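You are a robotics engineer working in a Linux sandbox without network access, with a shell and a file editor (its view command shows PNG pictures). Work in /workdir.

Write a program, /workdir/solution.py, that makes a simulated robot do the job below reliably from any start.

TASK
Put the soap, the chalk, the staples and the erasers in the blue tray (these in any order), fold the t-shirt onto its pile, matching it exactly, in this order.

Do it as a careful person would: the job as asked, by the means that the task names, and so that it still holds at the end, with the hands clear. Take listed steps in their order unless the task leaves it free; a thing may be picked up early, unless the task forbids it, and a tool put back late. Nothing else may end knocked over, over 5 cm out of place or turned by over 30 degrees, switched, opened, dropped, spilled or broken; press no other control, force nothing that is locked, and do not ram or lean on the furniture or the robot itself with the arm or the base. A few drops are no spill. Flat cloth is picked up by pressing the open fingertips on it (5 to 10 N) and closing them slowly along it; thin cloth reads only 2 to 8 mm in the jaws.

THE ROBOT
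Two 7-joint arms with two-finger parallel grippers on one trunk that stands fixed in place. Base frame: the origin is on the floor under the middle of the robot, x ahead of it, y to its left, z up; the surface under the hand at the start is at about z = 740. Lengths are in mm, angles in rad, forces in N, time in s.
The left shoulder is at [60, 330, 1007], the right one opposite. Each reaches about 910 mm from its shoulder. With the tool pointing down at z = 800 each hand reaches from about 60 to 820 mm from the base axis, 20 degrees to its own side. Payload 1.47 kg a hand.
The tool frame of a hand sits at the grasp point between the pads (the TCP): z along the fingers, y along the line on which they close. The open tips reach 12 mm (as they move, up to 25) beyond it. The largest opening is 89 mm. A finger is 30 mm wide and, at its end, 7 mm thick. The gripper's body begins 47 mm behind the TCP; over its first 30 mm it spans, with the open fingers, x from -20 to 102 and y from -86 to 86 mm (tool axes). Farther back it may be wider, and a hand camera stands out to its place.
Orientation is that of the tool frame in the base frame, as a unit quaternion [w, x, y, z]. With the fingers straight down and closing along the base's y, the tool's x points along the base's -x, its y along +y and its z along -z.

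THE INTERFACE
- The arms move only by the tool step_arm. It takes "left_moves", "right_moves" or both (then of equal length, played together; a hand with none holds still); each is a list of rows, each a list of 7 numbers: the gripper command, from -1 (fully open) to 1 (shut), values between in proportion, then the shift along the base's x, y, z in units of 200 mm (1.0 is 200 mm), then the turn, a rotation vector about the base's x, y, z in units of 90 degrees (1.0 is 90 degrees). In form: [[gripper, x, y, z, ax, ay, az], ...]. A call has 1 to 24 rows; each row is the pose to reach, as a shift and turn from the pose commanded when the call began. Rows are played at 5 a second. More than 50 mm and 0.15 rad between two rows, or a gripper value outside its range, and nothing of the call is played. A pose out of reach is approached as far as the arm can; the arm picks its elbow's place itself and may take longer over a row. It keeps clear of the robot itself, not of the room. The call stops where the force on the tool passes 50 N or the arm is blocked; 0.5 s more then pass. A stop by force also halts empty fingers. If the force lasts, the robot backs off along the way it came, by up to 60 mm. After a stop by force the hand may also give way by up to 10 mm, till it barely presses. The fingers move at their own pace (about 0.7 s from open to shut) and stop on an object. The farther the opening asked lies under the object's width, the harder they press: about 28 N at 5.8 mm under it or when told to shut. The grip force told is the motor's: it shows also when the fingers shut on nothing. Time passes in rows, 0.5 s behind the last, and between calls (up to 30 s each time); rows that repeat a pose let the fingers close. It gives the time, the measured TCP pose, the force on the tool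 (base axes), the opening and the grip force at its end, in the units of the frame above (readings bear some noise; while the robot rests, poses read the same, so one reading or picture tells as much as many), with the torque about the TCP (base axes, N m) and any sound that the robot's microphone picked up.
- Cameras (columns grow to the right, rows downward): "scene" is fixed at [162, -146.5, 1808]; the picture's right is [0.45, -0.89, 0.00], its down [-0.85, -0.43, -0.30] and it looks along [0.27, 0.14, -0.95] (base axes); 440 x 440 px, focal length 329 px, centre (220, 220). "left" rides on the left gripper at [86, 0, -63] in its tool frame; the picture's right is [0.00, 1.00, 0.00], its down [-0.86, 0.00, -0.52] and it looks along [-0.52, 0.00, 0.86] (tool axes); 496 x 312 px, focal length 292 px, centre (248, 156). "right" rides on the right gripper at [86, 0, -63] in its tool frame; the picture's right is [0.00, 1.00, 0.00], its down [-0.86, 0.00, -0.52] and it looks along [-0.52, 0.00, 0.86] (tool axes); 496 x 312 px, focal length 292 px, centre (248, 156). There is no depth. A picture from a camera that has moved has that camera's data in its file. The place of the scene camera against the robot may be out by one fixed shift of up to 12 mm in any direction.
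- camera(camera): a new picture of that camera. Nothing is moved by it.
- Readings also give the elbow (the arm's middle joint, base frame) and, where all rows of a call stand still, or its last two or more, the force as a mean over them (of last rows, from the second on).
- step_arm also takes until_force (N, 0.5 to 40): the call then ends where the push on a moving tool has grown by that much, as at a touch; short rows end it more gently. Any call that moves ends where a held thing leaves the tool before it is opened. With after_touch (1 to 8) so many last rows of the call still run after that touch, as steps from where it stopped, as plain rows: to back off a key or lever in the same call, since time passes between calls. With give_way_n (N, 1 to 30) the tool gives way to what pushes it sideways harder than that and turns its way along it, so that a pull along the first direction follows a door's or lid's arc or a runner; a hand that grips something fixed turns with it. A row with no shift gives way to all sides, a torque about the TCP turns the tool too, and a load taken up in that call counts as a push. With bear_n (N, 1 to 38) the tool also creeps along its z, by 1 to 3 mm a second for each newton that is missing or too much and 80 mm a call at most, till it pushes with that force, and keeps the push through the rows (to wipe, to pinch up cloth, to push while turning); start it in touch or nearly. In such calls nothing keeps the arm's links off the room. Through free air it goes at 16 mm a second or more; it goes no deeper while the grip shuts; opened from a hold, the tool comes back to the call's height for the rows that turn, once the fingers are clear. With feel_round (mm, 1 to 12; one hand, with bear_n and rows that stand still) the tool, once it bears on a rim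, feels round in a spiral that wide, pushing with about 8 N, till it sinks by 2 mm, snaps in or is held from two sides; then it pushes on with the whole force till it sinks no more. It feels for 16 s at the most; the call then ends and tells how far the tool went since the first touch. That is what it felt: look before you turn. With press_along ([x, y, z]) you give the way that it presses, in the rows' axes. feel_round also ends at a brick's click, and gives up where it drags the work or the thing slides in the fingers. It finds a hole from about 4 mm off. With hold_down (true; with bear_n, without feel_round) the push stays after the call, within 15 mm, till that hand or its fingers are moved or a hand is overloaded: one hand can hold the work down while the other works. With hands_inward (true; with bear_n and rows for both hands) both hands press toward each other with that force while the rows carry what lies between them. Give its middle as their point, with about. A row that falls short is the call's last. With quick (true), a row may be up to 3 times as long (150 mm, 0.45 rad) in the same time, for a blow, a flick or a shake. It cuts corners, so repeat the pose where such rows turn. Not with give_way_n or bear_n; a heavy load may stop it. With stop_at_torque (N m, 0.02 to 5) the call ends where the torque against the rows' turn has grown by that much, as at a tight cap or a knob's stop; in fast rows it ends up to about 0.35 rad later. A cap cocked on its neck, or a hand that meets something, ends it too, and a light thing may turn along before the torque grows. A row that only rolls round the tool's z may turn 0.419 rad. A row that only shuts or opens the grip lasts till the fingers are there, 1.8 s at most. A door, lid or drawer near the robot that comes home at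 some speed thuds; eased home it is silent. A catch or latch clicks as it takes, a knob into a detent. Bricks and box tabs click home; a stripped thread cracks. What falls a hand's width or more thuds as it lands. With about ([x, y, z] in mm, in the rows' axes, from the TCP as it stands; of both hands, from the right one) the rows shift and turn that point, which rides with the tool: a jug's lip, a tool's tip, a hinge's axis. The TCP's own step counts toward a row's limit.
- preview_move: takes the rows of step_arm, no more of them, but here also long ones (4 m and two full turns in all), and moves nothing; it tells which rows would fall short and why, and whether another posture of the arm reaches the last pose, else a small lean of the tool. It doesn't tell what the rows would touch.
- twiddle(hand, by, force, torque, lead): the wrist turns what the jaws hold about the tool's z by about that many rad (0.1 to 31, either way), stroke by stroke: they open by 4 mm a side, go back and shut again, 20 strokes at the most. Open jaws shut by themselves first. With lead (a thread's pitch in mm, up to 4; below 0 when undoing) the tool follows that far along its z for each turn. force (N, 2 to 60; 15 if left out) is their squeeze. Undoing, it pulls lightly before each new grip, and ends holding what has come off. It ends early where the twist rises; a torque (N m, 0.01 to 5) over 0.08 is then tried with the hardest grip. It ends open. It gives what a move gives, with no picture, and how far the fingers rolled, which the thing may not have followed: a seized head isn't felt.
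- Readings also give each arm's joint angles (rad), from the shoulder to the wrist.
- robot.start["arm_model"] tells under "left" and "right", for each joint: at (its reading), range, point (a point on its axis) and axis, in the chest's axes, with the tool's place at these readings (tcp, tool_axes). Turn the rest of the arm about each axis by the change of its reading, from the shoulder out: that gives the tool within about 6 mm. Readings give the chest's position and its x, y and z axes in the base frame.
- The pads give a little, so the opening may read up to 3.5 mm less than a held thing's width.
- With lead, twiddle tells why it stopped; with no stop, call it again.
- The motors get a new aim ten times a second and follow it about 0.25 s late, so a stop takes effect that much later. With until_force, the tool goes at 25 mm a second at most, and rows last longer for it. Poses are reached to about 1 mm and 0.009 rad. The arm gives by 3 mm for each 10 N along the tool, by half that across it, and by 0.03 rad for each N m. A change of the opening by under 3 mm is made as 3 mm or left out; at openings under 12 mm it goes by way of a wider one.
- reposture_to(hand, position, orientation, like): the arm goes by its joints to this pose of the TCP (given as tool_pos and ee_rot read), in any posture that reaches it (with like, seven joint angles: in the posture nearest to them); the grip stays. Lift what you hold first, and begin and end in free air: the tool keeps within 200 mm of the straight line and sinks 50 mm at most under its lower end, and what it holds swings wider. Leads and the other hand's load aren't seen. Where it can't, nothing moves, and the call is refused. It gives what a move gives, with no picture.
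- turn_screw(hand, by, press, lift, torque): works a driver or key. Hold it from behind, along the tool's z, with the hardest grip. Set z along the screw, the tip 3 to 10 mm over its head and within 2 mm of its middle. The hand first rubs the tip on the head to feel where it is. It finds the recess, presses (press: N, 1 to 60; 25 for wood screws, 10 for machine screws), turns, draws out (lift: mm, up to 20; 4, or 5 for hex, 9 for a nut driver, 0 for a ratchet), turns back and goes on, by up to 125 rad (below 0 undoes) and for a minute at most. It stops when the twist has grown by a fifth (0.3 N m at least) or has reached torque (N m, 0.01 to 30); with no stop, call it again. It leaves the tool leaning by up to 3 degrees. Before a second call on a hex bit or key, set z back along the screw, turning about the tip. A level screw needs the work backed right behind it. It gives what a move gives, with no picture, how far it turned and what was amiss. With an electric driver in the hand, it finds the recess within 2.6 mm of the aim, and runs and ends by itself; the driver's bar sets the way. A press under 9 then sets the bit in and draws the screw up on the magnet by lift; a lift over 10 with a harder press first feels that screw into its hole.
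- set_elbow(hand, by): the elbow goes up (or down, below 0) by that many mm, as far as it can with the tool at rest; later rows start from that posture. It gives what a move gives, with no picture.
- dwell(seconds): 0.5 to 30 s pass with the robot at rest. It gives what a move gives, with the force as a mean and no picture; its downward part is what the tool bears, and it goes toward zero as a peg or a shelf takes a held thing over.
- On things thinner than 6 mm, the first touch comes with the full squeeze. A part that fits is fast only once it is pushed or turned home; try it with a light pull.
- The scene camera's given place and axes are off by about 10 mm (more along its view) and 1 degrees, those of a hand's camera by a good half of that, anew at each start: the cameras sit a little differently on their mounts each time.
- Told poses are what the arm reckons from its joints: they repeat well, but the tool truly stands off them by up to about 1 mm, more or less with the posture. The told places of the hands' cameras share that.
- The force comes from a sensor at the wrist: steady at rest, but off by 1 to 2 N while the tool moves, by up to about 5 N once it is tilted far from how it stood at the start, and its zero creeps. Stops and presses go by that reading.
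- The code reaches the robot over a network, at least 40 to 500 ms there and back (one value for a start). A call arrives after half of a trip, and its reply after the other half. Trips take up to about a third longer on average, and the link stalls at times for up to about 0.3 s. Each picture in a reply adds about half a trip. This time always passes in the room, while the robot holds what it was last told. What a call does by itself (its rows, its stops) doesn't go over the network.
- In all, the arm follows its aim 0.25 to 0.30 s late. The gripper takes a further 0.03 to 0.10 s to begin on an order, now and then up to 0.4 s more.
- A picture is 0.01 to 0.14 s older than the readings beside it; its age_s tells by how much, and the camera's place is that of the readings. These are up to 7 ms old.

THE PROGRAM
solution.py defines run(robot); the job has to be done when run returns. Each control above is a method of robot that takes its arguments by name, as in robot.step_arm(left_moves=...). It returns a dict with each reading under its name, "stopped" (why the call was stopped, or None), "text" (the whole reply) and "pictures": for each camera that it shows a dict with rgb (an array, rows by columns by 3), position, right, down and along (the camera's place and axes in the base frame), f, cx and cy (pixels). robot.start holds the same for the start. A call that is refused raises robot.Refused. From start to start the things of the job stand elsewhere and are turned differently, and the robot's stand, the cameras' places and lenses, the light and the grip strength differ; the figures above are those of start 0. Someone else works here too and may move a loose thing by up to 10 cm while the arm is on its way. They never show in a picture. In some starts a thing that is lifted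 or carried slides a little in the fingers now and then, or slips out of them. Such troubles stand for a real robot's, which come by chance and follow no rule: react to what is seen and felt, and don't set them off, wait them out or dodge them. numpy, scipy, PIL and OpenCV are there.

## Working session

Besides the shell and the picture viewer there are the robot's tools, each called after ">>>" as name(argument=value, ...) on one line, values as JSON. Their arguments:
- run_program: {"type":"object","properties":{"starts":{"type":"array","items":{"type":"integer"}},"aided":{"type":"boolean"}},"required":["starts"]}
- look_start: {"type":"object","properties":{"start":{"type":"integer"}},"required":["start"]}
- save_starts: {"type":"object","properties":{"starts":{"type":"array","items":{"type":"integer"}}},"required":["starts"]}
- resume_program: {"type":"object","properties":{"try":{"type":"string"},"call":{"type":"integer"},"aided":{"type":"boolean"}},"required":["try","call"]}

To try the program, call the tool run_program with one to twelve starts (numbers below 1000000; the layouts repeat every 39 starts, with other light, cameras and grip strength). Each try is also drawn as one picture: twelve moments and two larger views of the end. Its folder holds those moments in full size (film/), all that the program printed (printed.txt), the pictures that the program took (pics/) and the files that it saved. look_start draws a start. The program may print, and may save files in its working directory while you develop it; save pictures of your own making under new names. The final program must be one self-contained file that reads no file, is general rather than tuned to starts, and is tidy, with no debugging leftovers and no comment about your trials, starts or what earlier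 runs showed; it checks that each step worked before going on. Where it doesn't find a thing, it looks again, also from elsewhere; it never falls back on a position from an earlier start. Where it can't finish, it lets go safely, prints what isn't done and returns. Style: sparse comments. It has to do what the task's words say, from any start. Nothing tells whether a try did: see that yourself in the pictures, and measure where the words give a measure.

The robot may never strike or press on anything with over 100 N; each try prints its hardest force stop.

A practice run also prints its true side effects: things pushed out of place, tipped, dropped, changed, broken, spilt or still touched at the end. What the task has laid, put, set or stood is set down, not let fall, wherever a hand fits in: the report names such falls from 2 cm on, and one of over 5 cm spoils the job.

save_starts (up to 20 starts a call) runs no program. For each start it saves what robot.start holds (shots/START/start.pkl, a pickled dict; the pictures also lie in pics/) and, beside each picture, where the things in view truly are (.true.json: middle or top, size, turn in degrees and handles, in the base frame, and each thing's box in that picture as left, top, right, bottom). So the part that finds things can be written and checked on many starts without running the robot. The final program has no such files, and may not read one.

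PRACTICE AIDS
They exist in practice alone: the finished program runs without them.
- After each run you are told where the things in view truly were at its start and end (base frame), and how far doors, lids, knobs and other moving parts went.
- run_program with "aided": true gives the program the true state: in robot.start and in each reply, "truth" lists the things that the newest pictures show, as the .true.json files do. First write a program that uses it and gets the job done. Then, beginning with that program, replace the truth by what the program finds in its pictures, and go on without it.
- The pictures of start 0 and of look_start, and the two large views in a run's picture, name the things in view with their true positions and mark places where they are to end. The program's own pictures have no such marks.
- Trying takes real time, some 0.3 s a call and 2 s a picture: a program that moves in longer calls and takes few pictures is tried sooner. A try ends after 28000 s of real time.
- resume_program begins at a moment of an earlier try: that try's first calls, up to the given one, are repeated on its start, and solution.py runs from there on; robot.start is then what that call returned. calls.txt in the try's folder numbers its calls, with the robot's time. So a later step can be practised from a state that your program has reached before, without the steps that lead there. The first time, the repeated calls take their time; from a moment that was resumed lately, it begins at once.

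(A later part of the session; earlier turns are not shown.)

View /workdir/v/a.png

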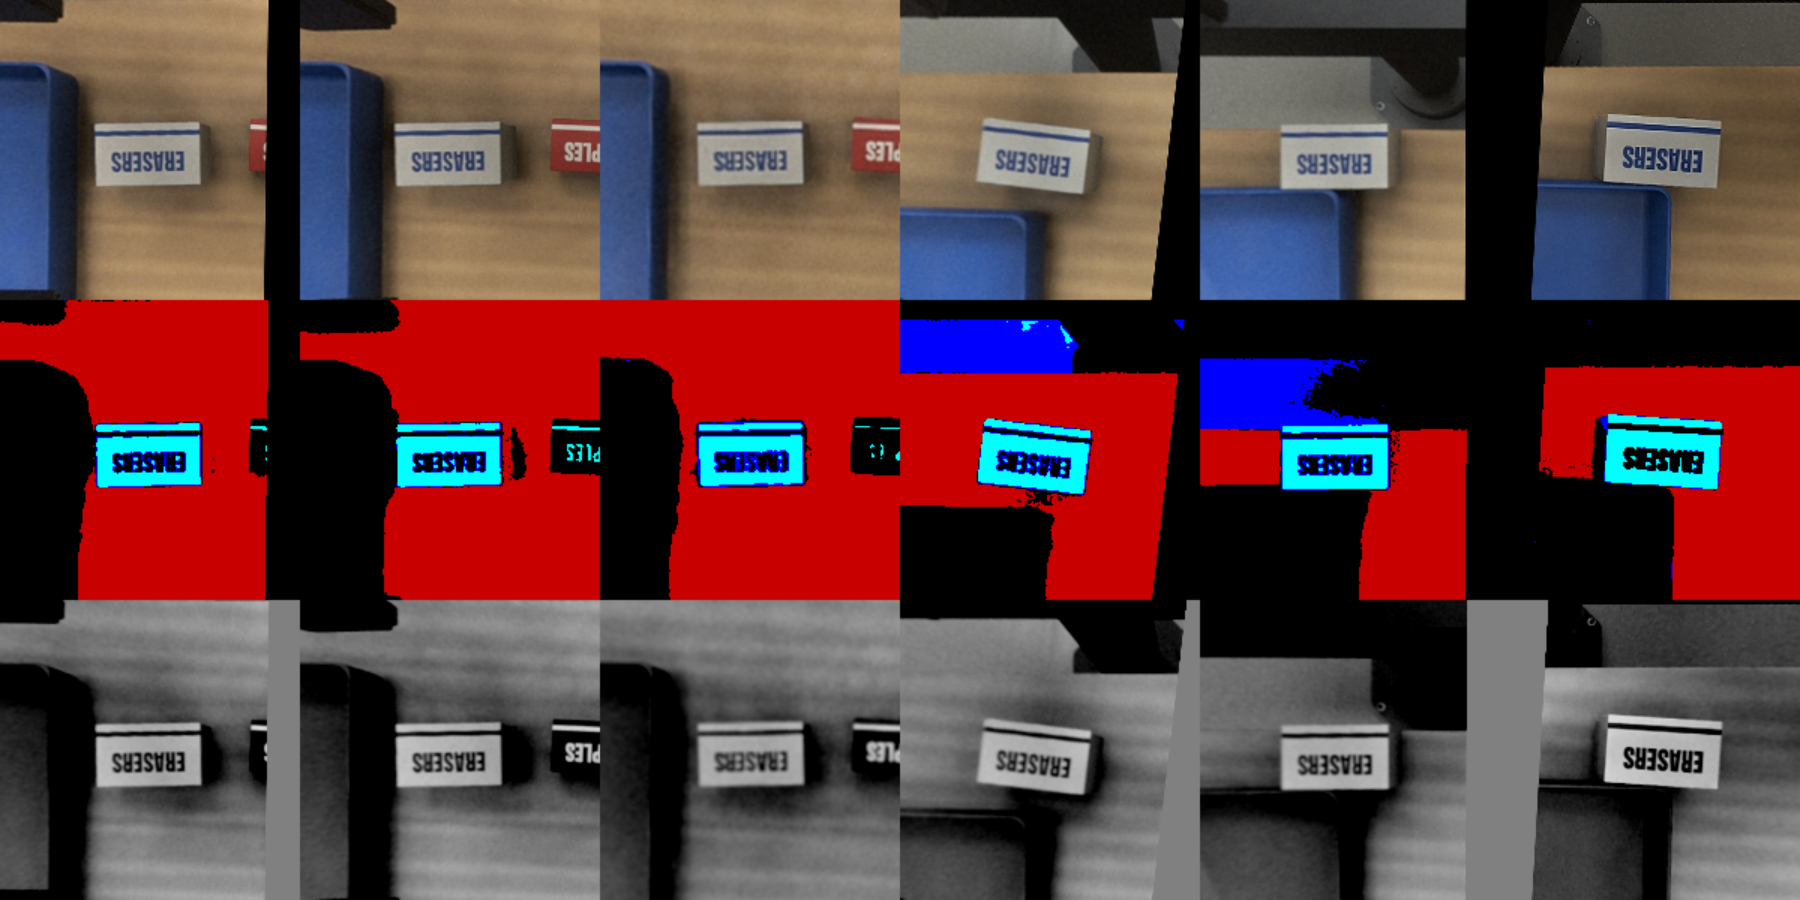

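```bash
cd /workdir; ls; wc -l src/*.py; cat src/a_head.py src/b_arms.py
```

```text
__pycache__
dev
pics
runs
shots
solution.py
src
start0
v
   76 src/a_head.py
  152 src/b_arms.py
  224 src/c_see.py
   93 src/d_outline.py
  111 src/e_bench.py
  148 src/f_boxes.py
  190 src/g_hold.py
  138 src/h_spread.py
   89 src/i_board.py
  140 src/j_fold.py
   27 src/k_run.py
 1388 total
"""Puts four boxes into the blue tray, then spreads, folds and stacks the t-shirt.

Lengths are in mm and angles in rad, in the base frame.
"""
from copy import copy
from itertools import count, product

import cv2
import numpy as np
from scipy import ndimage as ndi
from scipy.optimize import least_squares
from scipy.spatial.transform import Rotation as Rot

HANDS = ("left", "right")
SIDE = {"left": 1, "right": -1}
SHOULDER = {"left": np.array([60.0, 330, 1007]), "right": np.array([60.0, -330, 1007])}
TIP = 24.0  # shut fingertips beyond the TCP
WRIST_REACH = 628.0
TABLE = 740.0
PATIENCE = 2600.0  # s after which the shirt is given up

BOXES = {"soap": (72, 46, 28), "chalk": (84, 40, 24), "staples": (64, 36, 26), "erasers": (70, 42, 30)}
TRAY = (270, 150, 30)
BOARD = (280, 220, 8)
FOLDED = (229, 189, 21)
PILE_TOP = TABLE + 50


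class Failed(Exception):
    """A step that could not be done."""


# ---------------------------------------------------------------- geometry

def wrap(a):
    return (a + np.pi) % (2 * np.pi) - np.pi


def nearest_half_turn(a, ref):
    return ref + wrap(2 * (a - ref)) / 2


def at(xy, z):
    return np.array([xy[0], xy[1], z], float)


def unit(a):
    return np.array([np.cos(a), np.sin(a)])


def angle(v):
    return float(np.arctan2(v[1], v[0]))


def norm(v):
    return float(np.linalg.norm(v))


def hat(v):
    return np.asarray(v, float) / max(norm(v), 1e-9)


def perp(v):
    return np.array([-v[1], v[0]])


def turned(v, a):
    return v[0] * unit(a) + v[1] * perp(unit(a))


def cuboid(centre, yaw, size, foot):
    u = unit(yaw)
    return np.array([at(centre + i * u * size[0] / 2 + j * perp(u) * size[1] / 2, foot + k * size[2])
                     for k in (0, 1) for i, j in ((1, 1), (-1, 1), (-1, -1), (1, -1))])


# ---------------------------------------------------------------- moving

def bearing(hand, p):
    return angle(np.asarray(p[:2]) - SHOULDER[hand][:2])


def radius(hand, p):
    return norm(np.asarray(p[:2]) - SHOULDER[hand][:2])


def orient(yaw, tilt=0.0, toward=None):
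    """Fingers down, camera on the side yaw, then the fingertips swung by tilt toward a heading."""
    axis = at(perp(unit(yaw if toward is None else toward)), 0)
    return Rot.from_rotvec(-tilt * axis) * Rot.from_euler("z", yaw) * Rot.from_quat([1, 0, 0, 0])


def in_reach(hand, tip, turn):
    z = turn.apply([0, 0, 1.0])
    wrist = np.asarray(tip) - (247 + TIP) * z - SHOULDER[hand]
    along = wrist @ z
    return np.hypot(along, norm(wrist - along * z) - 76) < WRIST_REACH


def reaching(hand, tip, turn, least=0.0):
    """The pose at tip, leaning outward from turn by no more than the arm's reach demands."""
    axis = at(perp(unit(bearing(hand, tip))), 0)
    for tilt in np.arange(least, 1.2, 0.02):
        leaning = Rot.from_rotvec(-tilt * axis) * turn
        if in_reach(hand, tip, leaning):
            break
    return np.array(tip, float), leaning


def upright(hand, tip, yaw):
    return reaching(hand, tip, orient(yaw))


def level_grasp(hand, tip, yaw, freedom):
    """The yaw and tilt nearest to the wish at which both fingertips meet the table, or None."""
    options = []
    for change in np.arange(-freedom, freedom + 0.01, 0.1):
        outward = np.cos(yaw + change - bearing(hand, tip)) > 0
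        for tilt in np.arange(0, 0.8, 0.04) if outward else -np.arange(0, 0.4, 0.04):
            if in_reach(hand, tip, orient(yaw + change, tilt)):
                options.append((abs(change) + 1.2 * abs(tilt), yaw + change, tilt))
                break
    return min(options)[1:] if options else None


def subdivide(keys, steps):
    """Rows between the keys, so that no entry changes by more than its step."""
    keys = np.array(keys, float)
    rows = []
    for a, b in zip(keys[:-1], keys[1:]):
        n = max(1, int(np.ceil(np.max(abs(b - a) / steps))))
        rows += [a + (b - a) * k / n for k in range(1, n + 1)]
    return rows


class Arms:
    """Moves the hands through waypoints (fingertip, orientation, opening); None keeps the former value."""

    def __init__(self, robot):
        self.robot, self.state = robot, robot.start
        self.gap = {hand: 89.0 for hand in HANDS}
        self.sync()

    def sync(self):
        self.tcp = {h: np.array(self.state[h + "_tool_pos"], float) for h in HANDS}
        self.turn = {h: Rot.from_quat(np.roll(self.state[h + "_ee_rot"], -1)) for h in HANDS}

    def tip(self, hand):
        return self.tcp[hand] + self.turn[hand].apply([0, 0, TIP])

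    def opening(self, hand):
        return self.state[hand + "_opening"]

    def go(self, routes, step=46.0, pause=0, **options):
        """Tells whether the whole way was played."""
        now = {h: (self.tip(h), self.turn[h], self.gap[h]) for h in routes}
        rows = {h: [] for h in routes}
        for k in range(max(map(len, routes.values()))):
            goal, n = {}, 1
            for h, route in routes.items():
                wish = tuple(route[min(k, len(route) - 1)]) + (None,) * 2
                goal[h] = tuple(old if new is None else new for old, new in zip(now[h], wish))
                swing = (goal[h][1] * now[h][1].inv()).magnitude()
                n = max(n, int(np.ceil((norm(goal[h][0] - now[h][0]) + TIP * swing) / step)), int(np.ceil(swing / 0.145)))
            for h in routes:
                (p, start, _), (q, end, gap) = now[h], goal[h]
                for f in np.arange(1, n + 1) / n:
                    turn = Rot.from_rotvec((end * start.inv()).as_rotvec() * f) * start
                    rows[h].append((p + f * (q - p) - turn.apply([0, 0, TIP]), turn, gap))
            now = goal
        return self.play({h: r + r[-1:] * pause for h, r in rows.items()}, options)

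    def play(self, rows, options):
        for first in range(0, max(map(len, rows.values())), 24):
            moves = {}
            for h in rows:
                part = rows[h][first:first + 24]
                moves[h + "_moves"] = [[float(v) for v in (np.clip(1 - gap / 44.5, -1, 1), *(p - self.tcp[h]) / 200,
                                                           *(turn * self.turn[h].inv()).as_rotvec() / (np.pi / 2))]
                                       for p, turn, gap in part]
                self.tcp[h], self.turn[h], self.gap[h] = part[-1]
            try:
                self.state = self.robot.step_arm(**moves, **options)
                cut_short = self.state["stopped"] or "out of reach" in self.state["text"]
            except self.robot.Refused:
                cut_short = True
            if cut_short or options:
                self.sync()
            if cut_short:
                return False
        return True

    def grip(self, hands, gap, **options):
        return self.go({h: [(None, None, gap)] for h in hands}, **options)

    def rise(self, hands, z):
        low = [h for h in hands if self.tip(h)[2] < z - 5]
        return not low or self.go({h: [reaching(h, at(self.tip(h), z), self.turn[h])] for h in low})

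    def reposture(self, hand, tip, turn):
        heading = bearing(hand, tip)
        roll = wrap(angle(turn.apply([0, 1.0, 0])) + np.pi / 2 - heading)
        elbow_up = [-SIDE[hand] * heading, 0.0, 0.0, 1.8, 0.0, 1.2, SIDE[hand] * float(roll)]
        try:
            self.state = self.robot.reposture_to(
                hand=hand, position=[float(v) for v in tip - turn.apply([0, 0, TIP])],
                orientation=[float(v) for v in np.roll(turn.as_quat(), 1)], like=elbow_up)
        except self.robot.Refused:
            return False
        self.sync()
        return not self.state["stopped"]

    def is_cramped(self, hand):
        joints = self.state[hand + "_joint angles"]
        return abs(joints[2]) > 1.1 or abs(joints[4]) > 1.4 or joints[5] < 0.3

    def ease(self, hands):
        """Gives cramped arms an easy posture at the pose they have, in free air."""
        for h in filter(self.is_cramped, hands):
            pose = self.tip(h), self.turn[h]
            self.rise([h], 900)
            self.reposture(h, *reaching(h, at(pose[0], max(pose[0][2], 880)), pose[1]))
            self.go({h: [pose]})

    def picture(self, hand):
        return self.robot.camera(camera=hand)["pictures"][hand]
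```

```bash
cd /workdir; cat src/c_see.py src/d_outline.py
```

```text
# ---------------------------------------------------------------- seeing

def remount(picture, mount):
    """The picture with its camera's place corrected by a small shift and turn in the camera's axes."""
    axes = np.array([picture["right"], picture["down"], picture["along"]], float).T
    true = axes @ Rot.from_rotvec(mount[3:]).as_matrix()
    return dict(picture, position=picture["position"] + axes @ mount[:3],
                right=true[:, 0], down=true[:, 1], along=true[:, 2])


def project(picture, points):
    d = np.asarray(points, float) - picture["position"]
    depth = np.maximum(d @ picture["along"], 1.0)
    return np.stack([picture["cx"] + picture["f"] * (d @ picture["right"]) / depth,
                     picture["cy"] + picture["f"] * (d @ picture["down"]) / depth], -1)


def disc(radius):
    n = 2 * int(round(radius)) + 1
    return cv2.getStructuringElement(cv2.MORPH_ELLIPSE, (n, n))


class TopView:
    """A picture laid onto a level plane, with colours taken relative to the table's wood."""

    def __init__(self, picture, centre, half, z=TABLE + 5, step=2.0):
        self.picture, self.z, self.step = picture, z, step
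        half = np.broadcast_to(half, 2)
        self.origin = np.asarray(centre[:2], float) - half
        self.xy = self.origin + step * np.stack(np.meshgrid(*[np.arange(2 * h / step) for h in half], indexing="ij"), -1)
        rgb = cv2.GaussianBlur(picture["rgb"].astype(np.float32), (0, 0), 0.7) + 4
        r, g, b = np.log(rgb).transpose(2, 0, 1)
        tone = np.dstack([r - g, b - g, g])
        wood = (r - g > 0.1) & (r - g < 0.5) & (b - g < -0.15) & (b - g > -0.6) & (g > 3.8)
        tone -= np.median(tone[wood], axis=0) if wood.sum() > 2000 else np.float32([0.22, -0.34, 4.7])
        fingers = (tone[..., 2] < -0.8) & (tone[..., 0] > -0.33) & (tone[..., 1] < 0.5)
        fingers[:int(0.62 * len(fingers))] = False
        clear = ~ndi.binary_dilation(ndi.binary_opening(fingers, disc(4)), iterations=2)
        uv = project(picture, np.dstack([self.xy, np.full(self.xy.shape[:2], z)])).astype(np.float32) - 0.5
        self.seen = cv2.remap(clear.astype(np.uint8), uv, None, cv2.INTER_NEAREST) > 0
        self.red, self.blue, self.light = cv2.remap(tone, uv, None, cv2.INTER_LINEAR).transpose(2, 0, 1)

    def colour(self, name):
        r, b, light = self.red, self.blue, self.light
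        return self.seen & {
            "wood": lambda: (abs(r) < 0.1) & (abs(b) < 0.13) & (light > -0.9),
            "teal": lambda: (r < -0.42) & (b > -0.2 * r - 0.02) & (b < 0.48),
            "orange": lambda: (r > 0.04) & (b < -0.12) & (r - b > 0.4),
            "white": lambda: (r > -0.32) & (r < -0.09) & (b > 0.14) & (b < 0.45) & (light > -0.2),
            "grey": lambda: (r > -0.42) & (r < -0.15) & (b > 0.2) & (b < 0.6),
            "blue": lambda: (b > 0.55) & (r < -0.25),
            "soap": lambda: (r < -0.3) & (b < 0.12),
            "chalk": lambda: (b < -0.2) & (r < 0.0) & (r > -0.3),
            "staples": lambda: (r > 0.2) & (b > 0.0),
        }[name]()

    def onto(self, points):
        """Where points in space appear on the plane."""
        eye = self.picture["position"]
        d = np.asarray(points, float) - eye
        return eye[:2] + d[..., :2] * (self.z - eye[2]) / d[..., 2:]

    def raised(self, xy, z):
        """Where something that appears at xy lies if its height is z."""
        eye = self.picture["position"]
        return eye[:2] + (xy - eye[:2]) * (z - eye[2]) / (self.z - eye[2])

    def area_of(self, corners):
        cells = np.round((self.onto(corners) - self.origin)[:, ::-1] / self.step).astype(np.int32)
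        return cv2.fillConvexPoly(np.zeros(self.seen.shape, np.uint8), cv2.convexHull(cells), 1) > 0

    def blobs(self, mask, least, gap=0.0):
        """Connected parts of at least so many square mm, largest first."""
        mask = mask.astype(np.uint8)
        if gap:
            mask = cv2.morphologyEx(mask, cv2.MORPH_CLOSE, disc(gap / 2 / self.step))
        labels, _ = ndi.label(cv2.morphologyEx(mask, cv2.MORPH_OPEN, disc(max(1, 2 / self.step))))
        areas = np.bincount(labels.ravel())[1:] * self.step ** 2
        return [labels == i + 1 for i in np.argsort(-areas) if areas[i] >= least]

    def is_cut(self, blob):
        return bool((ndi.binary_dilation(blob, iterations=2) & ~ndi.binary_erosion(self.seen)).any())


class Block:
    """A thing of a given size that stands at a height."""

    def __init__(self, centre, yaw, size, foot):
        self.size, self.foot = size, foot
        self.place(centre, yaw)

    def place(self, centre, yaw):
        self.centre, self.yaw, self.axis = np.array(centre, float), yaw, unit(yaw)

    def corners(self, margin=0.0):
        size = (self.size[0] + 2 * margin, self.size[1] + 2 * margin, self.size[2])
        return cuboid(self.centre, self.yaw, size, self.foot)

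    def local(self, points):
        return (np.asarray(points)[..., :2] - self.centre) @ np.array([self.axis, perp(self.axis)]).T

    def beyond(self, points):
        """How far each point lies outside the outline."""
        return (abs(self.local(points)) - np.array(self.size[:2]) / 2).max(-1)


class Solid(Block):
    """The block whose outline best fits a blob."""

    WAYS = np.array([unit(a) for a in np.arange(32) * np.pi / 16]).T

    def __init__(self, view, blob, size, foot, rounded=0.0):
        points = view.xy[blob]
        extent = (points @ self.WAYS).max(0) + view.step / 2
        _, (w, h), degrees = cv2.minAreaRect(points.astype(np.float32))
        guess = [*view.raised(points.mean(0), foot + size[2] / 2), np.radians(degrees + (90 if h > w else 0))]
        core = (size[0] - 2 * rounded, size[1] - 2 * rounded, size[2])

        def misfit(q):
            beyond = view.onto(cuboid(q[:2], q[2], core, foot)) @ self.WAYS + rounded - extent
            top, whole = beyond[4:].max(0), beyond.max(0)  # a shaded side may be missing from the blob
            return np.where(abs(top) < abs(whole), top, whole)

        fit = least_squares(misfit, guess, loss="soft_l1", f_scale=2.0, x_scale=[1, 1, 0.02])
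        super().__init__(fit.x[:2], nearest_half_turn(fit.x[2], 0.0), size, foot)
        self.error = float(np.sqrt(np.mean(fit.fun ** 2)))


def find_box(view, name):
    """The box of that name, lying on any of its faces, or None."""
    a, b, c = BOXES[name]
    found = []
    masks = [view.colour("white"), view.colour("white") & (view.light > 0.08)] if name == "erasers" else [view.colour(name)]
    for blob in (blob for mask in masks for blob in view.blobs(mask, 500, gap=14)):
        if blob.sum() * view.step ** 2 > 9000:
            continue
        if name == "erasers" and (view.blue[ndi.binary_fill_holes(blob)] > 0.42).mean() < 0.02:
            continue
        ways_up = [((a, b, c), 3.7)] if view.is_cut(blob) else [((a, b, c), 0.0), ((a, c, b), 0.7), ((b, c, a), 1.0)]
        for size, doubt in ways_up:
            box = Solid(view, blob, size, TABLE)
            found.append((box.error + doubt, box))
    error, box = min(found, key=lambda f: f[0], default=(np.inf, None))
    return box if error < 5.5 else None


def find_tray(view):
    for blob in view.blobs(view.colour("blue"), 15000, gap=8):
        tray = Solid(view, blob, TRAY, TABLE, rounded=12)
        if tray.error < 7 and not view.is_cut(blob):
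            return tray
    return None


def find_print(view, cloth):
    """The middle of the printed sun and the way from the hills to it (toward the collar), or None."""
    suns = view.blobs(view.colour("white") & cloth, 500)
    hills = view.colour("orange") & cloth
    if not suns or hills.sum() * view.step ** 2 < 900:
        return None
    sun = view.xy[suns[0]].mean(0)
    return sun, hat(sun - view.xy[hills].mean(0))


def find_pile(view):
    """The stack of folded shirts, its axis pointing to the collars, or None."""
    for blob in view.blobs(view.colour("teal") | view.colour("orange"), 25000, gap=8):
        blob = ndi.binary_fill_holes(blob)
        pile = Solid(view, blob, (FOLDED[0] + 4, FOLDED[1], 15), PILE_TOP - 22, rounded=35)
        mark = find_print(view, blob)
        if mark and pile.error < 11 and not view.is_cut(blob):
            pile.place(pile.centre, nearest_half_turn(pile.yaw, angle(mark[1])))
            return pile
    return None


def find_board(view, near):
    """The pile's board, close to the pose of another thing, from where its grey borders on wood; or None."""
    reach = disc(2.5 / view.step).astype(bool)
    border = ndi.binary_dilation(view.colour("grey"), reach) & ndi.binary_dilation(view.colour("wood"), reach)
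    points = view.raised(view.xy[border & view.area_of(cuboid(near.centre, near.yaw, (370, 300, 0), TABLE))], TABLE + 6)

    def beyond(q):
        return Block(q[:2], q[2], BOARD, TABLE).beyond(points)

    if len(points) < 200:
        return None
    q = [*near.centre, near.yaw]
    for scale in (12.0, 4.0, 2.0):
        q = least_squares(beyond, q, loss="cauchy", f_scale=scale, x_scale=[1, 1, 0.01]).x
    board = Block(q[:2], q[2], BOARD, TABLE)
    on_rim = board.local(points[abs(beyond(q)) < 3.5])
    return board if len(np.unique(on_rim // 10, axis=0)) > 55 else None


def find_table_edge(view):
    """The least x at which the table is seen."""
    wood = view.blobs(view.colour("wood"), 0)[0]
    first = view.xy[wood.argmax(0)[wood.any(0)], 0]
    return float(np.percentile(view.raised(first, TABLE)[:, 0], 12))


def fit_mount(sightings):
    """How the hand's camera sits off its told place, from things seen in several pictures.

    A sighting is (name, picture, the thing's middle as that picture alone gives it).
    """
    names = sorted({name for name, _, _ in sightings})
    pixels = [project(picture, point) for _, picture, point in sightings]
    spread = np.array([4.0] * 3 + [0.007] * 3)

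    def misfit(q):
        places = dict(zip(names, q[6:].reshape(-1, 2)))
        errors = [project(remount(picture, q[:6] * spread), at(places[name], point[2])) - pixel
                  for (name, picture, point), pixel in zip(sightings, pixels)]
        return np.concatenate([np.ravel(errors) / 0.4, q[:6] / 2])

    guess = [np.mean([point[:2] for n, _, point in sightings if n == name], axis=0) for name in names]
    q = np.concatenate([np.zeros(6), np.ravel(guess)])
    for loss in ("soft_l1", "cauchy"):
        q = least_squares(misfit, q, loss=loss, f_scale=2.0).x
    return q[:6] * spread


class Outline:
    """The shirt as it lies: its rim every 2 mm anticlockwise, the outward normals and its print."""

    def __init__(self, view, cloth):
        self.view, self.cloth = view, cloth
        self.points = view.xy[cloth]
        self.centre, self.area = self.points.mean(0), cloth.sum() * view.step ** 2
        cells = max(cv2.findContours(cloth.astype(np.uint8), cv2.RETR_EXTERNAL, cv2.CHAIN_APPROX_NONE)[0], key=len)[:, 0]
        rim = ndi.gaussian_filter1d(view.xy[cells[:, 1], cells[:, 0]], 1.5, axis=0, mode="wrap")
        if np.sum(rim[:, 0] * np.roll(rim[:, 1], -1) - rim[:, 1] * np.roll(rim[:, 0], -1)) < 0:
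            rim = rim[::-1]
        rim = np.vstack([rim, rim[:1]])
        length = np.r_[0, np.cumsum(np.linalg.norm(np.diff(rim, axis=0), axis=1))]
        self.rim = np.stack([np.interp(np.arange(0, length[-1], 2.0), length, rim[:, k]) for k in (0, 1)], 1)
        way = np.roll(self.rim, -7, 0) - np.roll(self.rim, 7, 0)
        self.normal = np.stack([way[:, 1], -way[:, 0]], 1) / np.linalg.norm(way, axis=1)[:, None]
        self.mark = find_print(view, cloth)
        self.hills = view.xy[view.colour("orange") & cloth]

    def point(self, i):
        return self.rim[i % len(self.rim)]

    def farthest(self, p):
        return int(np.argmax(np.linalg.norm(self.rim - p, axis=1)))

    def frame(self, origin, up):
        """The cloth's points as distances along up and to the left of it."""
        return ((self.points - origin) @ np.array([up, perp(up)]).T).T

    def feet(self, up):
        """The left and the right lower corner of the printed hills."""
        return [self.hills[np.argmax(self.hills @ (s * perp(up) - 0.7 * up))] for s in (1, -1)]

    def end_of(self, origin, way):
        """The last point of cloth on the line through origin."""
        along, aside = self.frame(origin, way)
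        return origin + way * along[abs(aside) < 6].max(initial=0)

    def match(self, halves, length, depths, sides):
        """The rim indices of the ends of the stretch most like a pattern, and how unlike it is.

        The pattern gives, each with a tolerance: the distance of the ends, the depths between them
        and the angles at which the rim goes on for so many steps.
        """
        rim = self.rim @ [1, 1j]
        i, k = np.arange(len(rim))[:, None], np.arange(*halves)

        def on(j):
            return rim[j % len(rim)]

        a, b = on(i - k), on(i + k)
        chord = (b - a) / abs(b - a)
        traits = [(abs(b - a) - length[0]) / length[1]]
        traits += [(((on(i + j * k // 2) - a) / chord).imag - depth) / depths[1] for j, depth in zip((-1, 0, 1), depths[0])]
        for n in sides[2]:
            traits += [(np.angle((on(i + k + n) - b) / chord) - sides[0]) / sides[1],
                       (np.angle((a - on(i - k - n)) / chord) + sides[0]) / sides[1]]
        unlike = np.sqrt(np.mean(np.square(traits), axis=0))
        middle, half = np.unravel_index(unlike.argmin(), unlike.shape)
        return middle + k[half], middle - k[half], unlike.min()

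    def collar(self):
        """The rim index of the middle of the neck's notch, or None."""
        left, right, unlike = self.match((21, 33), (103, 6), ((8.5, 11.5, 8.5), 2.5), (0.52, 0.15, (8, 30)))
        return (left + right) // 2 if self.area > 55000 and unlike < (1.7 if self.area > 90000 else 1.35) else None

    def hem(self):
        """The rim indices of the hem's corners, or None."""
        left, right, unlike = self.match((58, 82), (285, 22), ((0, 0, 0), 9), (1.53, 0.2, (20, 50, 85)))
        return (left, right) if self.area > 65000 and unlike < (1.5 if self.area > 76000 else 1.0) else None

    def shows_front(self, collar):
        """Whether the sun is seen, or the deep seam of the front neckline below that rim index."""
        neck, left = self.point(collar), hat(self.point(collar + 26) - self.point(collar - 26))
        view = TopView(self.view.picture, neck, 100, step=1.0)
        t = np.linspace(-1, 1, 21)
        depth, sag, skew = np.mgrid[26:63:1.5, 11:28:2, -10:11:2].reshape(3, -1, 1)

        def light(offset):
            xy = neck + 32 * t[:, None] * left + (depth - sag * t ** 2 + skew * t + offset)[..., None] * perp(left)
            return ndi.map_coordinates(view.light, (xy - view.origin).T, order=1)

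        return bool(self.mark) or np.percentile((light(-7) + light(7)) / 2 - light(0), 20, axis=0).max() > 0.024


def find_shirt(view, pile):
    teal = view.colour("teal") | view.colour("orange")
    if pile:
        teal &= ~view.area_of(cuboid(pile.centre, pile.yaw, (FOLDED[0] + 36, FOLDED[1] + 26, 42), PILE_TOP - 42))
    blobs = view.blobs(teal, 9000, gap=6)
    return Outline(view, ndi.binary_fill_holes(blobs[0])) if blobs else None
```

```bash
cd /workdir; cat src/e_bench.py src/f_boxes.py
```

```text
# ---------------------------------------------------------------- the workplace

PARK = {"left": (np.array([400.0, 450, 1000]), orient(0, 0.1)),
        "right": (np.array([400.0, -330, 1000]), orient(0.2, 0.1))}
CAMERA = np.array([86.0, 0, -63 - TIP])  # from the fingertips, in the tool's axes
CAMERA_TILT = 0.544


class Bench:
    """The arms, their cameras and where the tray, the pile and the table's edge are."""

    def __init__(self, robot):
        self.arms = Arms(robot)
        self.mount = {hand: np.zeros(6) for hand in HANDS}
        self.tray = self.pile = self.board = self.home = self.edge = None

    def picture(self, hand):
        return remount(self.arms.picture(hand), self.mount[hand])

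    def park(self, hand):
        self.arms.rise([hand], 860)
        self.settle({hand: PARK[hand]})

    def settle(self, poses):
        """Brings empty hands to poses in free air, in an easy posture."""
        arms = self.arms
        routes = {h: [(at(arms.tip(h), max(arms.tip(h)[2], 840)),), (*pose, 89)] for h, pose in poses.items()}
        arrived = arms.go(routes)
        for h, pose in poses.items():
            if arms.is_cramped(h) or not arrived:
                arms.rise([h], 950)
                arms.reposture(h, *pose)
        if not arrived:
            arms.grip(poses, 89)

    def look_down(self, xy, z=1320, yaw=0.0):
        """A picture straight down from the left hand, with the right one out of the way."""
        turn = orient(yaw, CAMERA_TILT)
        eye = at(xy, z)
        while not in_reach("left", eye - turn.apply(CAMERA), turn):
            eye += 10 * hat(SHOULDER["left"] - eye)
        self.settle({"left": (eye - turn.apply(CAMERA), turn), "right": PARK["right"]})
        return self.picture("left")

    @staticmethod
    def overview(picture):
        return TopView(picture, (520, 220), (400, 680), z=TABLE + 15, step=1.5)

    def survey(self):
        for hand, y in (("left", 250), ("right", -250)):
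            self.arms.reposture(hand, np.array([450.0, y, 1030]), orient(0, 0.3))
        first = self.look_down((450, 220), 1330)
        view = self.overview(first)
        boxes = [box.centre for box in (find_box(view, name) for name in BOXES) if box]
        x, y = np.mean(boxes, axis=0) if boxes else (380, 220)
        pictures = [first,
                    self.look_down((x + 50, y - 20), 1280, np.pi / 2),
                    self.look_down((x + 110, y + 340), 1220),
                    self.look_down((x + 110, y - 260), 1250),
                    self.look_down((x + 50, y), 1200, -np.pi / 2)]
        sightings = []
        for picture in pictures:
            view = self.overview(picture)
            for name in BOXES:
                box = find_box(view, name)
                if box:
                    sightings.append((name, picture, at(box.centre, TABLE + box.size[2] / 2)))
        if sightings:
            self.mount["left"] = fit_mount(sightings)
        views = [self.overview(remount(picture, self.mount["left"])) for picture in pictures]
        self.edge = min(map(find_table_edge, views))
        self.pile = find_pile(views[2])
        self.tray = find_tray(views[3]) or self.search(find_tray, (x + 150, y - 300))
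        if not self.tray:
            raise Failed("the blue tray is not to be seen")

    def find_home(self):
        """Notes where the pile and its board stand before they are moved."""

        def find(view):
            pile = find_pile(view)
            board = pile and find_board(view, pile)
            return board and (pile, board)

        found = self.search(find, self.pile.centre if self.pile else self.tray.centre + [0, 680], 1250)
        if not found:
            raise Failed("the pile and its board are not to be seen")
        self.pile, self.board = found
        self.home = copy(self.board)
        self.pile.place(self.pile.centre, self.board.yaw + 0.015)

    def board_is_at(self, centre, yaw):
        swing = yaw - self.board.yaw
        self.pile.place(centre + turned(self.pile.centre - self.board.centre, swing), self.pile.yaw + swing)
        self.board.place(centre, yaw)

    def look_at_board(self):
        seen = self.search(lambda view: find_board(view, self.board), self.board.centre, 1250)
        if not seen:
            raise Failed("the pile's board is not to be seen")
        self.board_is_at(seen.centre, seen.yaw)

    def search(self, find, xy, z=1280):
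        """Looks for a thing from above xy, then from places around it."""
        for shift in ((0, 0), (-80, 0), (0, 150), (0, -150), (120, 0)):
            thing = find(self.overview(self.look_down(np.add(xy, shift), z)))
            if thing:
                return thing
        return None


# ---------------------------------------------------------------- the boxes

CARRY_HEIGHT = TABLE + 48
FINGER_ROOM = 17.0


def in_tray(tray, box):
    return tray.beyond(box.corners()).max() < 2


def free_slot(tray, box, others, end):
    """The first place from the tray's far (1) or near (-1) end where the box fits, with room for the fingers."""
    rims = [np.linspace(c[k], c[(k + 1) % 4], 12) for c in (tray.local(o.corners()) for o in others) for k in range(4)]
    taken = np.vstack(rims) if rims else np.full((1, 2), 1e4)
    half = np.array([box.size[1], box.size[0]]) / 2
    inner = np.array(TRAY[:2]) / 2 - 3
    slots = []
    for a in np.arange(-110, 111, 2.0):
        for b in (0, -12, 12, -22, 22):
            walls = inner - np.abs([a, b]) - half + [0, 10]
            room = min(walls.min(), (abs(taken - [a, b]) - half + [0, 8]).max(1).min())
            slots.append((-min(room, FINGER_ROOM), abs(b) - end * a, a, b))
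    lack, _, a, b = min(slots)
    if -lack < 9:
        raise Failed("no room is left in the tray")
    return tray.centre + a * tray.axis + b * perp(tray.axis)


def box_grasp(hand, box, slot, tray):
    """Yaws for taking and setting down, and one tilt with which both are in reach, or None."""
    across = -SIDE[hand] * np.pi / 2
    take, put = nearest_half_turn(box.yaw, across), nearest_half_turn(tray.yaw + np.pi / 2, across)
    for tilt in np.arange(0, 0.5, 0.05):
        if all(in_reach(hand, at(xy, TABLE + 5), orient(yaw, tilt)) for xy, yaw in ((box.centre, take), (slot, put))):
            return take, put, tilt
    return None


def close_look(bench, hand, name, around):
    return find_box(TopView(bench.picture(hand), around, 220, z=TABLE + 15, step=1.0), name)


def take_box(bench, hand, name, box, slot):
    """Grips the box, following it if it is moved meanwhile. Returns it as last seen, or None."""
    arms = bench.arms
    for _ in range(5):
        grasp = box_grasp(hand, box, slot, bench.tray)
        if not grasp:
            return None
        yaw, _, tilt = grasp
        turn = orient(yaw, tilt)
        goal = at(box.centre, TABLE + 7 + 15 * np.sin(tilt))
        if not arms.go({hand: [(goal - turn.apply([0, 0, 100]), turn, 89)]}):
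            return None
        arms.ease([hand])
        seen = close_look(bench, hand, name, box.centre)
        if not seen:
            arms.go({hand: [(at(box.centre, TABLE + 240), orient(yaw, 0.15))]})
            box = close_look(bench, hand, name, box.centre)
            if not box:
                return None
            continue
        moved, box = norm(seen.centre - box.centre) > 25 or abs(np.sin(seen.yaw - box.yaw)) > 0.3, seen
        if moved:
            continue
        turn = orient(nearest_half_turn(box.yaw, yaw), tilt)
        goal = at(box.centre, goal[2])
        arms.go({hand: [(goal - turn.apply([0, 0, box.size[2] + 8]), turn, box.size[1] + 30)]})
        if arms.go({hand: [(goal,)]}, until_force=8):
            arms.grip([hand], 0)
            if abs(arms.opening(hand) - box.size[1]) < 6:
                return box
            arms.grip([hand], max(box.size[1], arms.opening(hand)) + 20)
        arms.rise([hand], TABLE + 100)
    return None


def set_down(arms, hand, z, width):
    arms.go({hand: [(at(arms.tip(hand), z),)]}, until_force=5)
    arms.grip([hand], width + 10)
    arms.rise([hand], TABLE + 110)


def stow_box(bench, name, box, others):
    """Carries one box, low over the table, into the tray. Returns where it was left there, or None."""
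    arms, tray = bench.arms, bench.tray
    slots = {h: free_slot(tray, box, others, -SIDE[h]) for h in HANDS}
    grasps = {h: box_grasp(h, box, slots[h], tray) for h in HANDS}
    able = [h for h in HANDS if grasps[h]]
    if not able:
        raise Failed(f"the {name} is out of reach")
    hand = min(able, key=lambda h: grasps[h][2] + (max(radius(h, box.centre), radius(h, slots[h])) + 60 * SIDE[h]) / 1000)
    slot = slots[hand]
    bench.park("left" if hand == "right" else "right")
    arms.go({hand: [upright(hand, at((arms.tip(hand)[:2] + box.centre) / 2, 940), grasps[hand][0] / 2)]})
    box = take_box(bench, hand, name, box, slot)
    if not box:
        arms.rise([hand], TABLE + 150)
        return None
    start, take = arms.tip(hand), arms.turn[hand]
    _, yaw, tilt = box_grasp(hand, box, slot, tray) or grasps[hand]
    z = CARRY_HEIGHT + start[2] - TABLE - 7
    corner = (start[0], min(start[1], slot[1] + 130))
    carried = arms.go({hand: [(at(start, z),), (at(corner, z),), (at(slot, z), orient(yaw, tilt))]})
    if arms.opening(hand) < box.size[1] - 8:
        arms.rise([hand], TABLE + 150)
        return None
    view = TopView(bench.picture(hand), slot, 150, z=TABLE + 4, step=1.0)
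    if not carried or (view.colour("wood") & view.area_of(tray.corners(-12)[:4])).sum() > 600:
        arms.go({hand: [(at(corner, z), take), (at(start, z),)]})
        set_down(arms, hand, start[2] - 2, box.size[1])
        return None
    set_down(arms, hand, start[2] + 1, box.size[1])
    box.centre, box.yaw = slot, yaw
    return box


def look_for_boxes(bench):
    tray = bench.tray
    row = np.array([bench.edge + 190, tray.centre[1]])
    boxes = {}
    for shift in ((0, 110), (0, 380), (-90, 60), (-90, 330), (150, 200), (0, 560)):
        view = bench.overview(bench.look_down(row + shift, 1300))
        bench.tray = find_tray(view) or bench.tray
        boxes.update({name: find_box(view, name) for name in BOXES if not boxes.get(name)})
        if all(boxes.values()):
            break
    return {name: box for name, box in boxes.items() if box}


def stow_boxes(bench):
    for attempt in count():
        boxes = look_for_boxes(bench)
        stowed = {name: box for name, box in boxes.items() if in_tray(bench.tray, box)}
        outside = sorted(set(boxes) - set(stowed), key=lambda name: boxes[name].centre[1])
        if not outside:
            break
        if attempt == 12:
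            raise Failed(f"still outside: {', '.join(outside)}")
        for name in outside:
            placed = stow_box(bench, name, boxes[name], list(stowed.values()))
            if not placed:
                break
            stowed[name] = placed
    for name in sorted(set(BOXES) - set(stowed)):
        print(f"Not done: the {name} box is not to be seen.")
```

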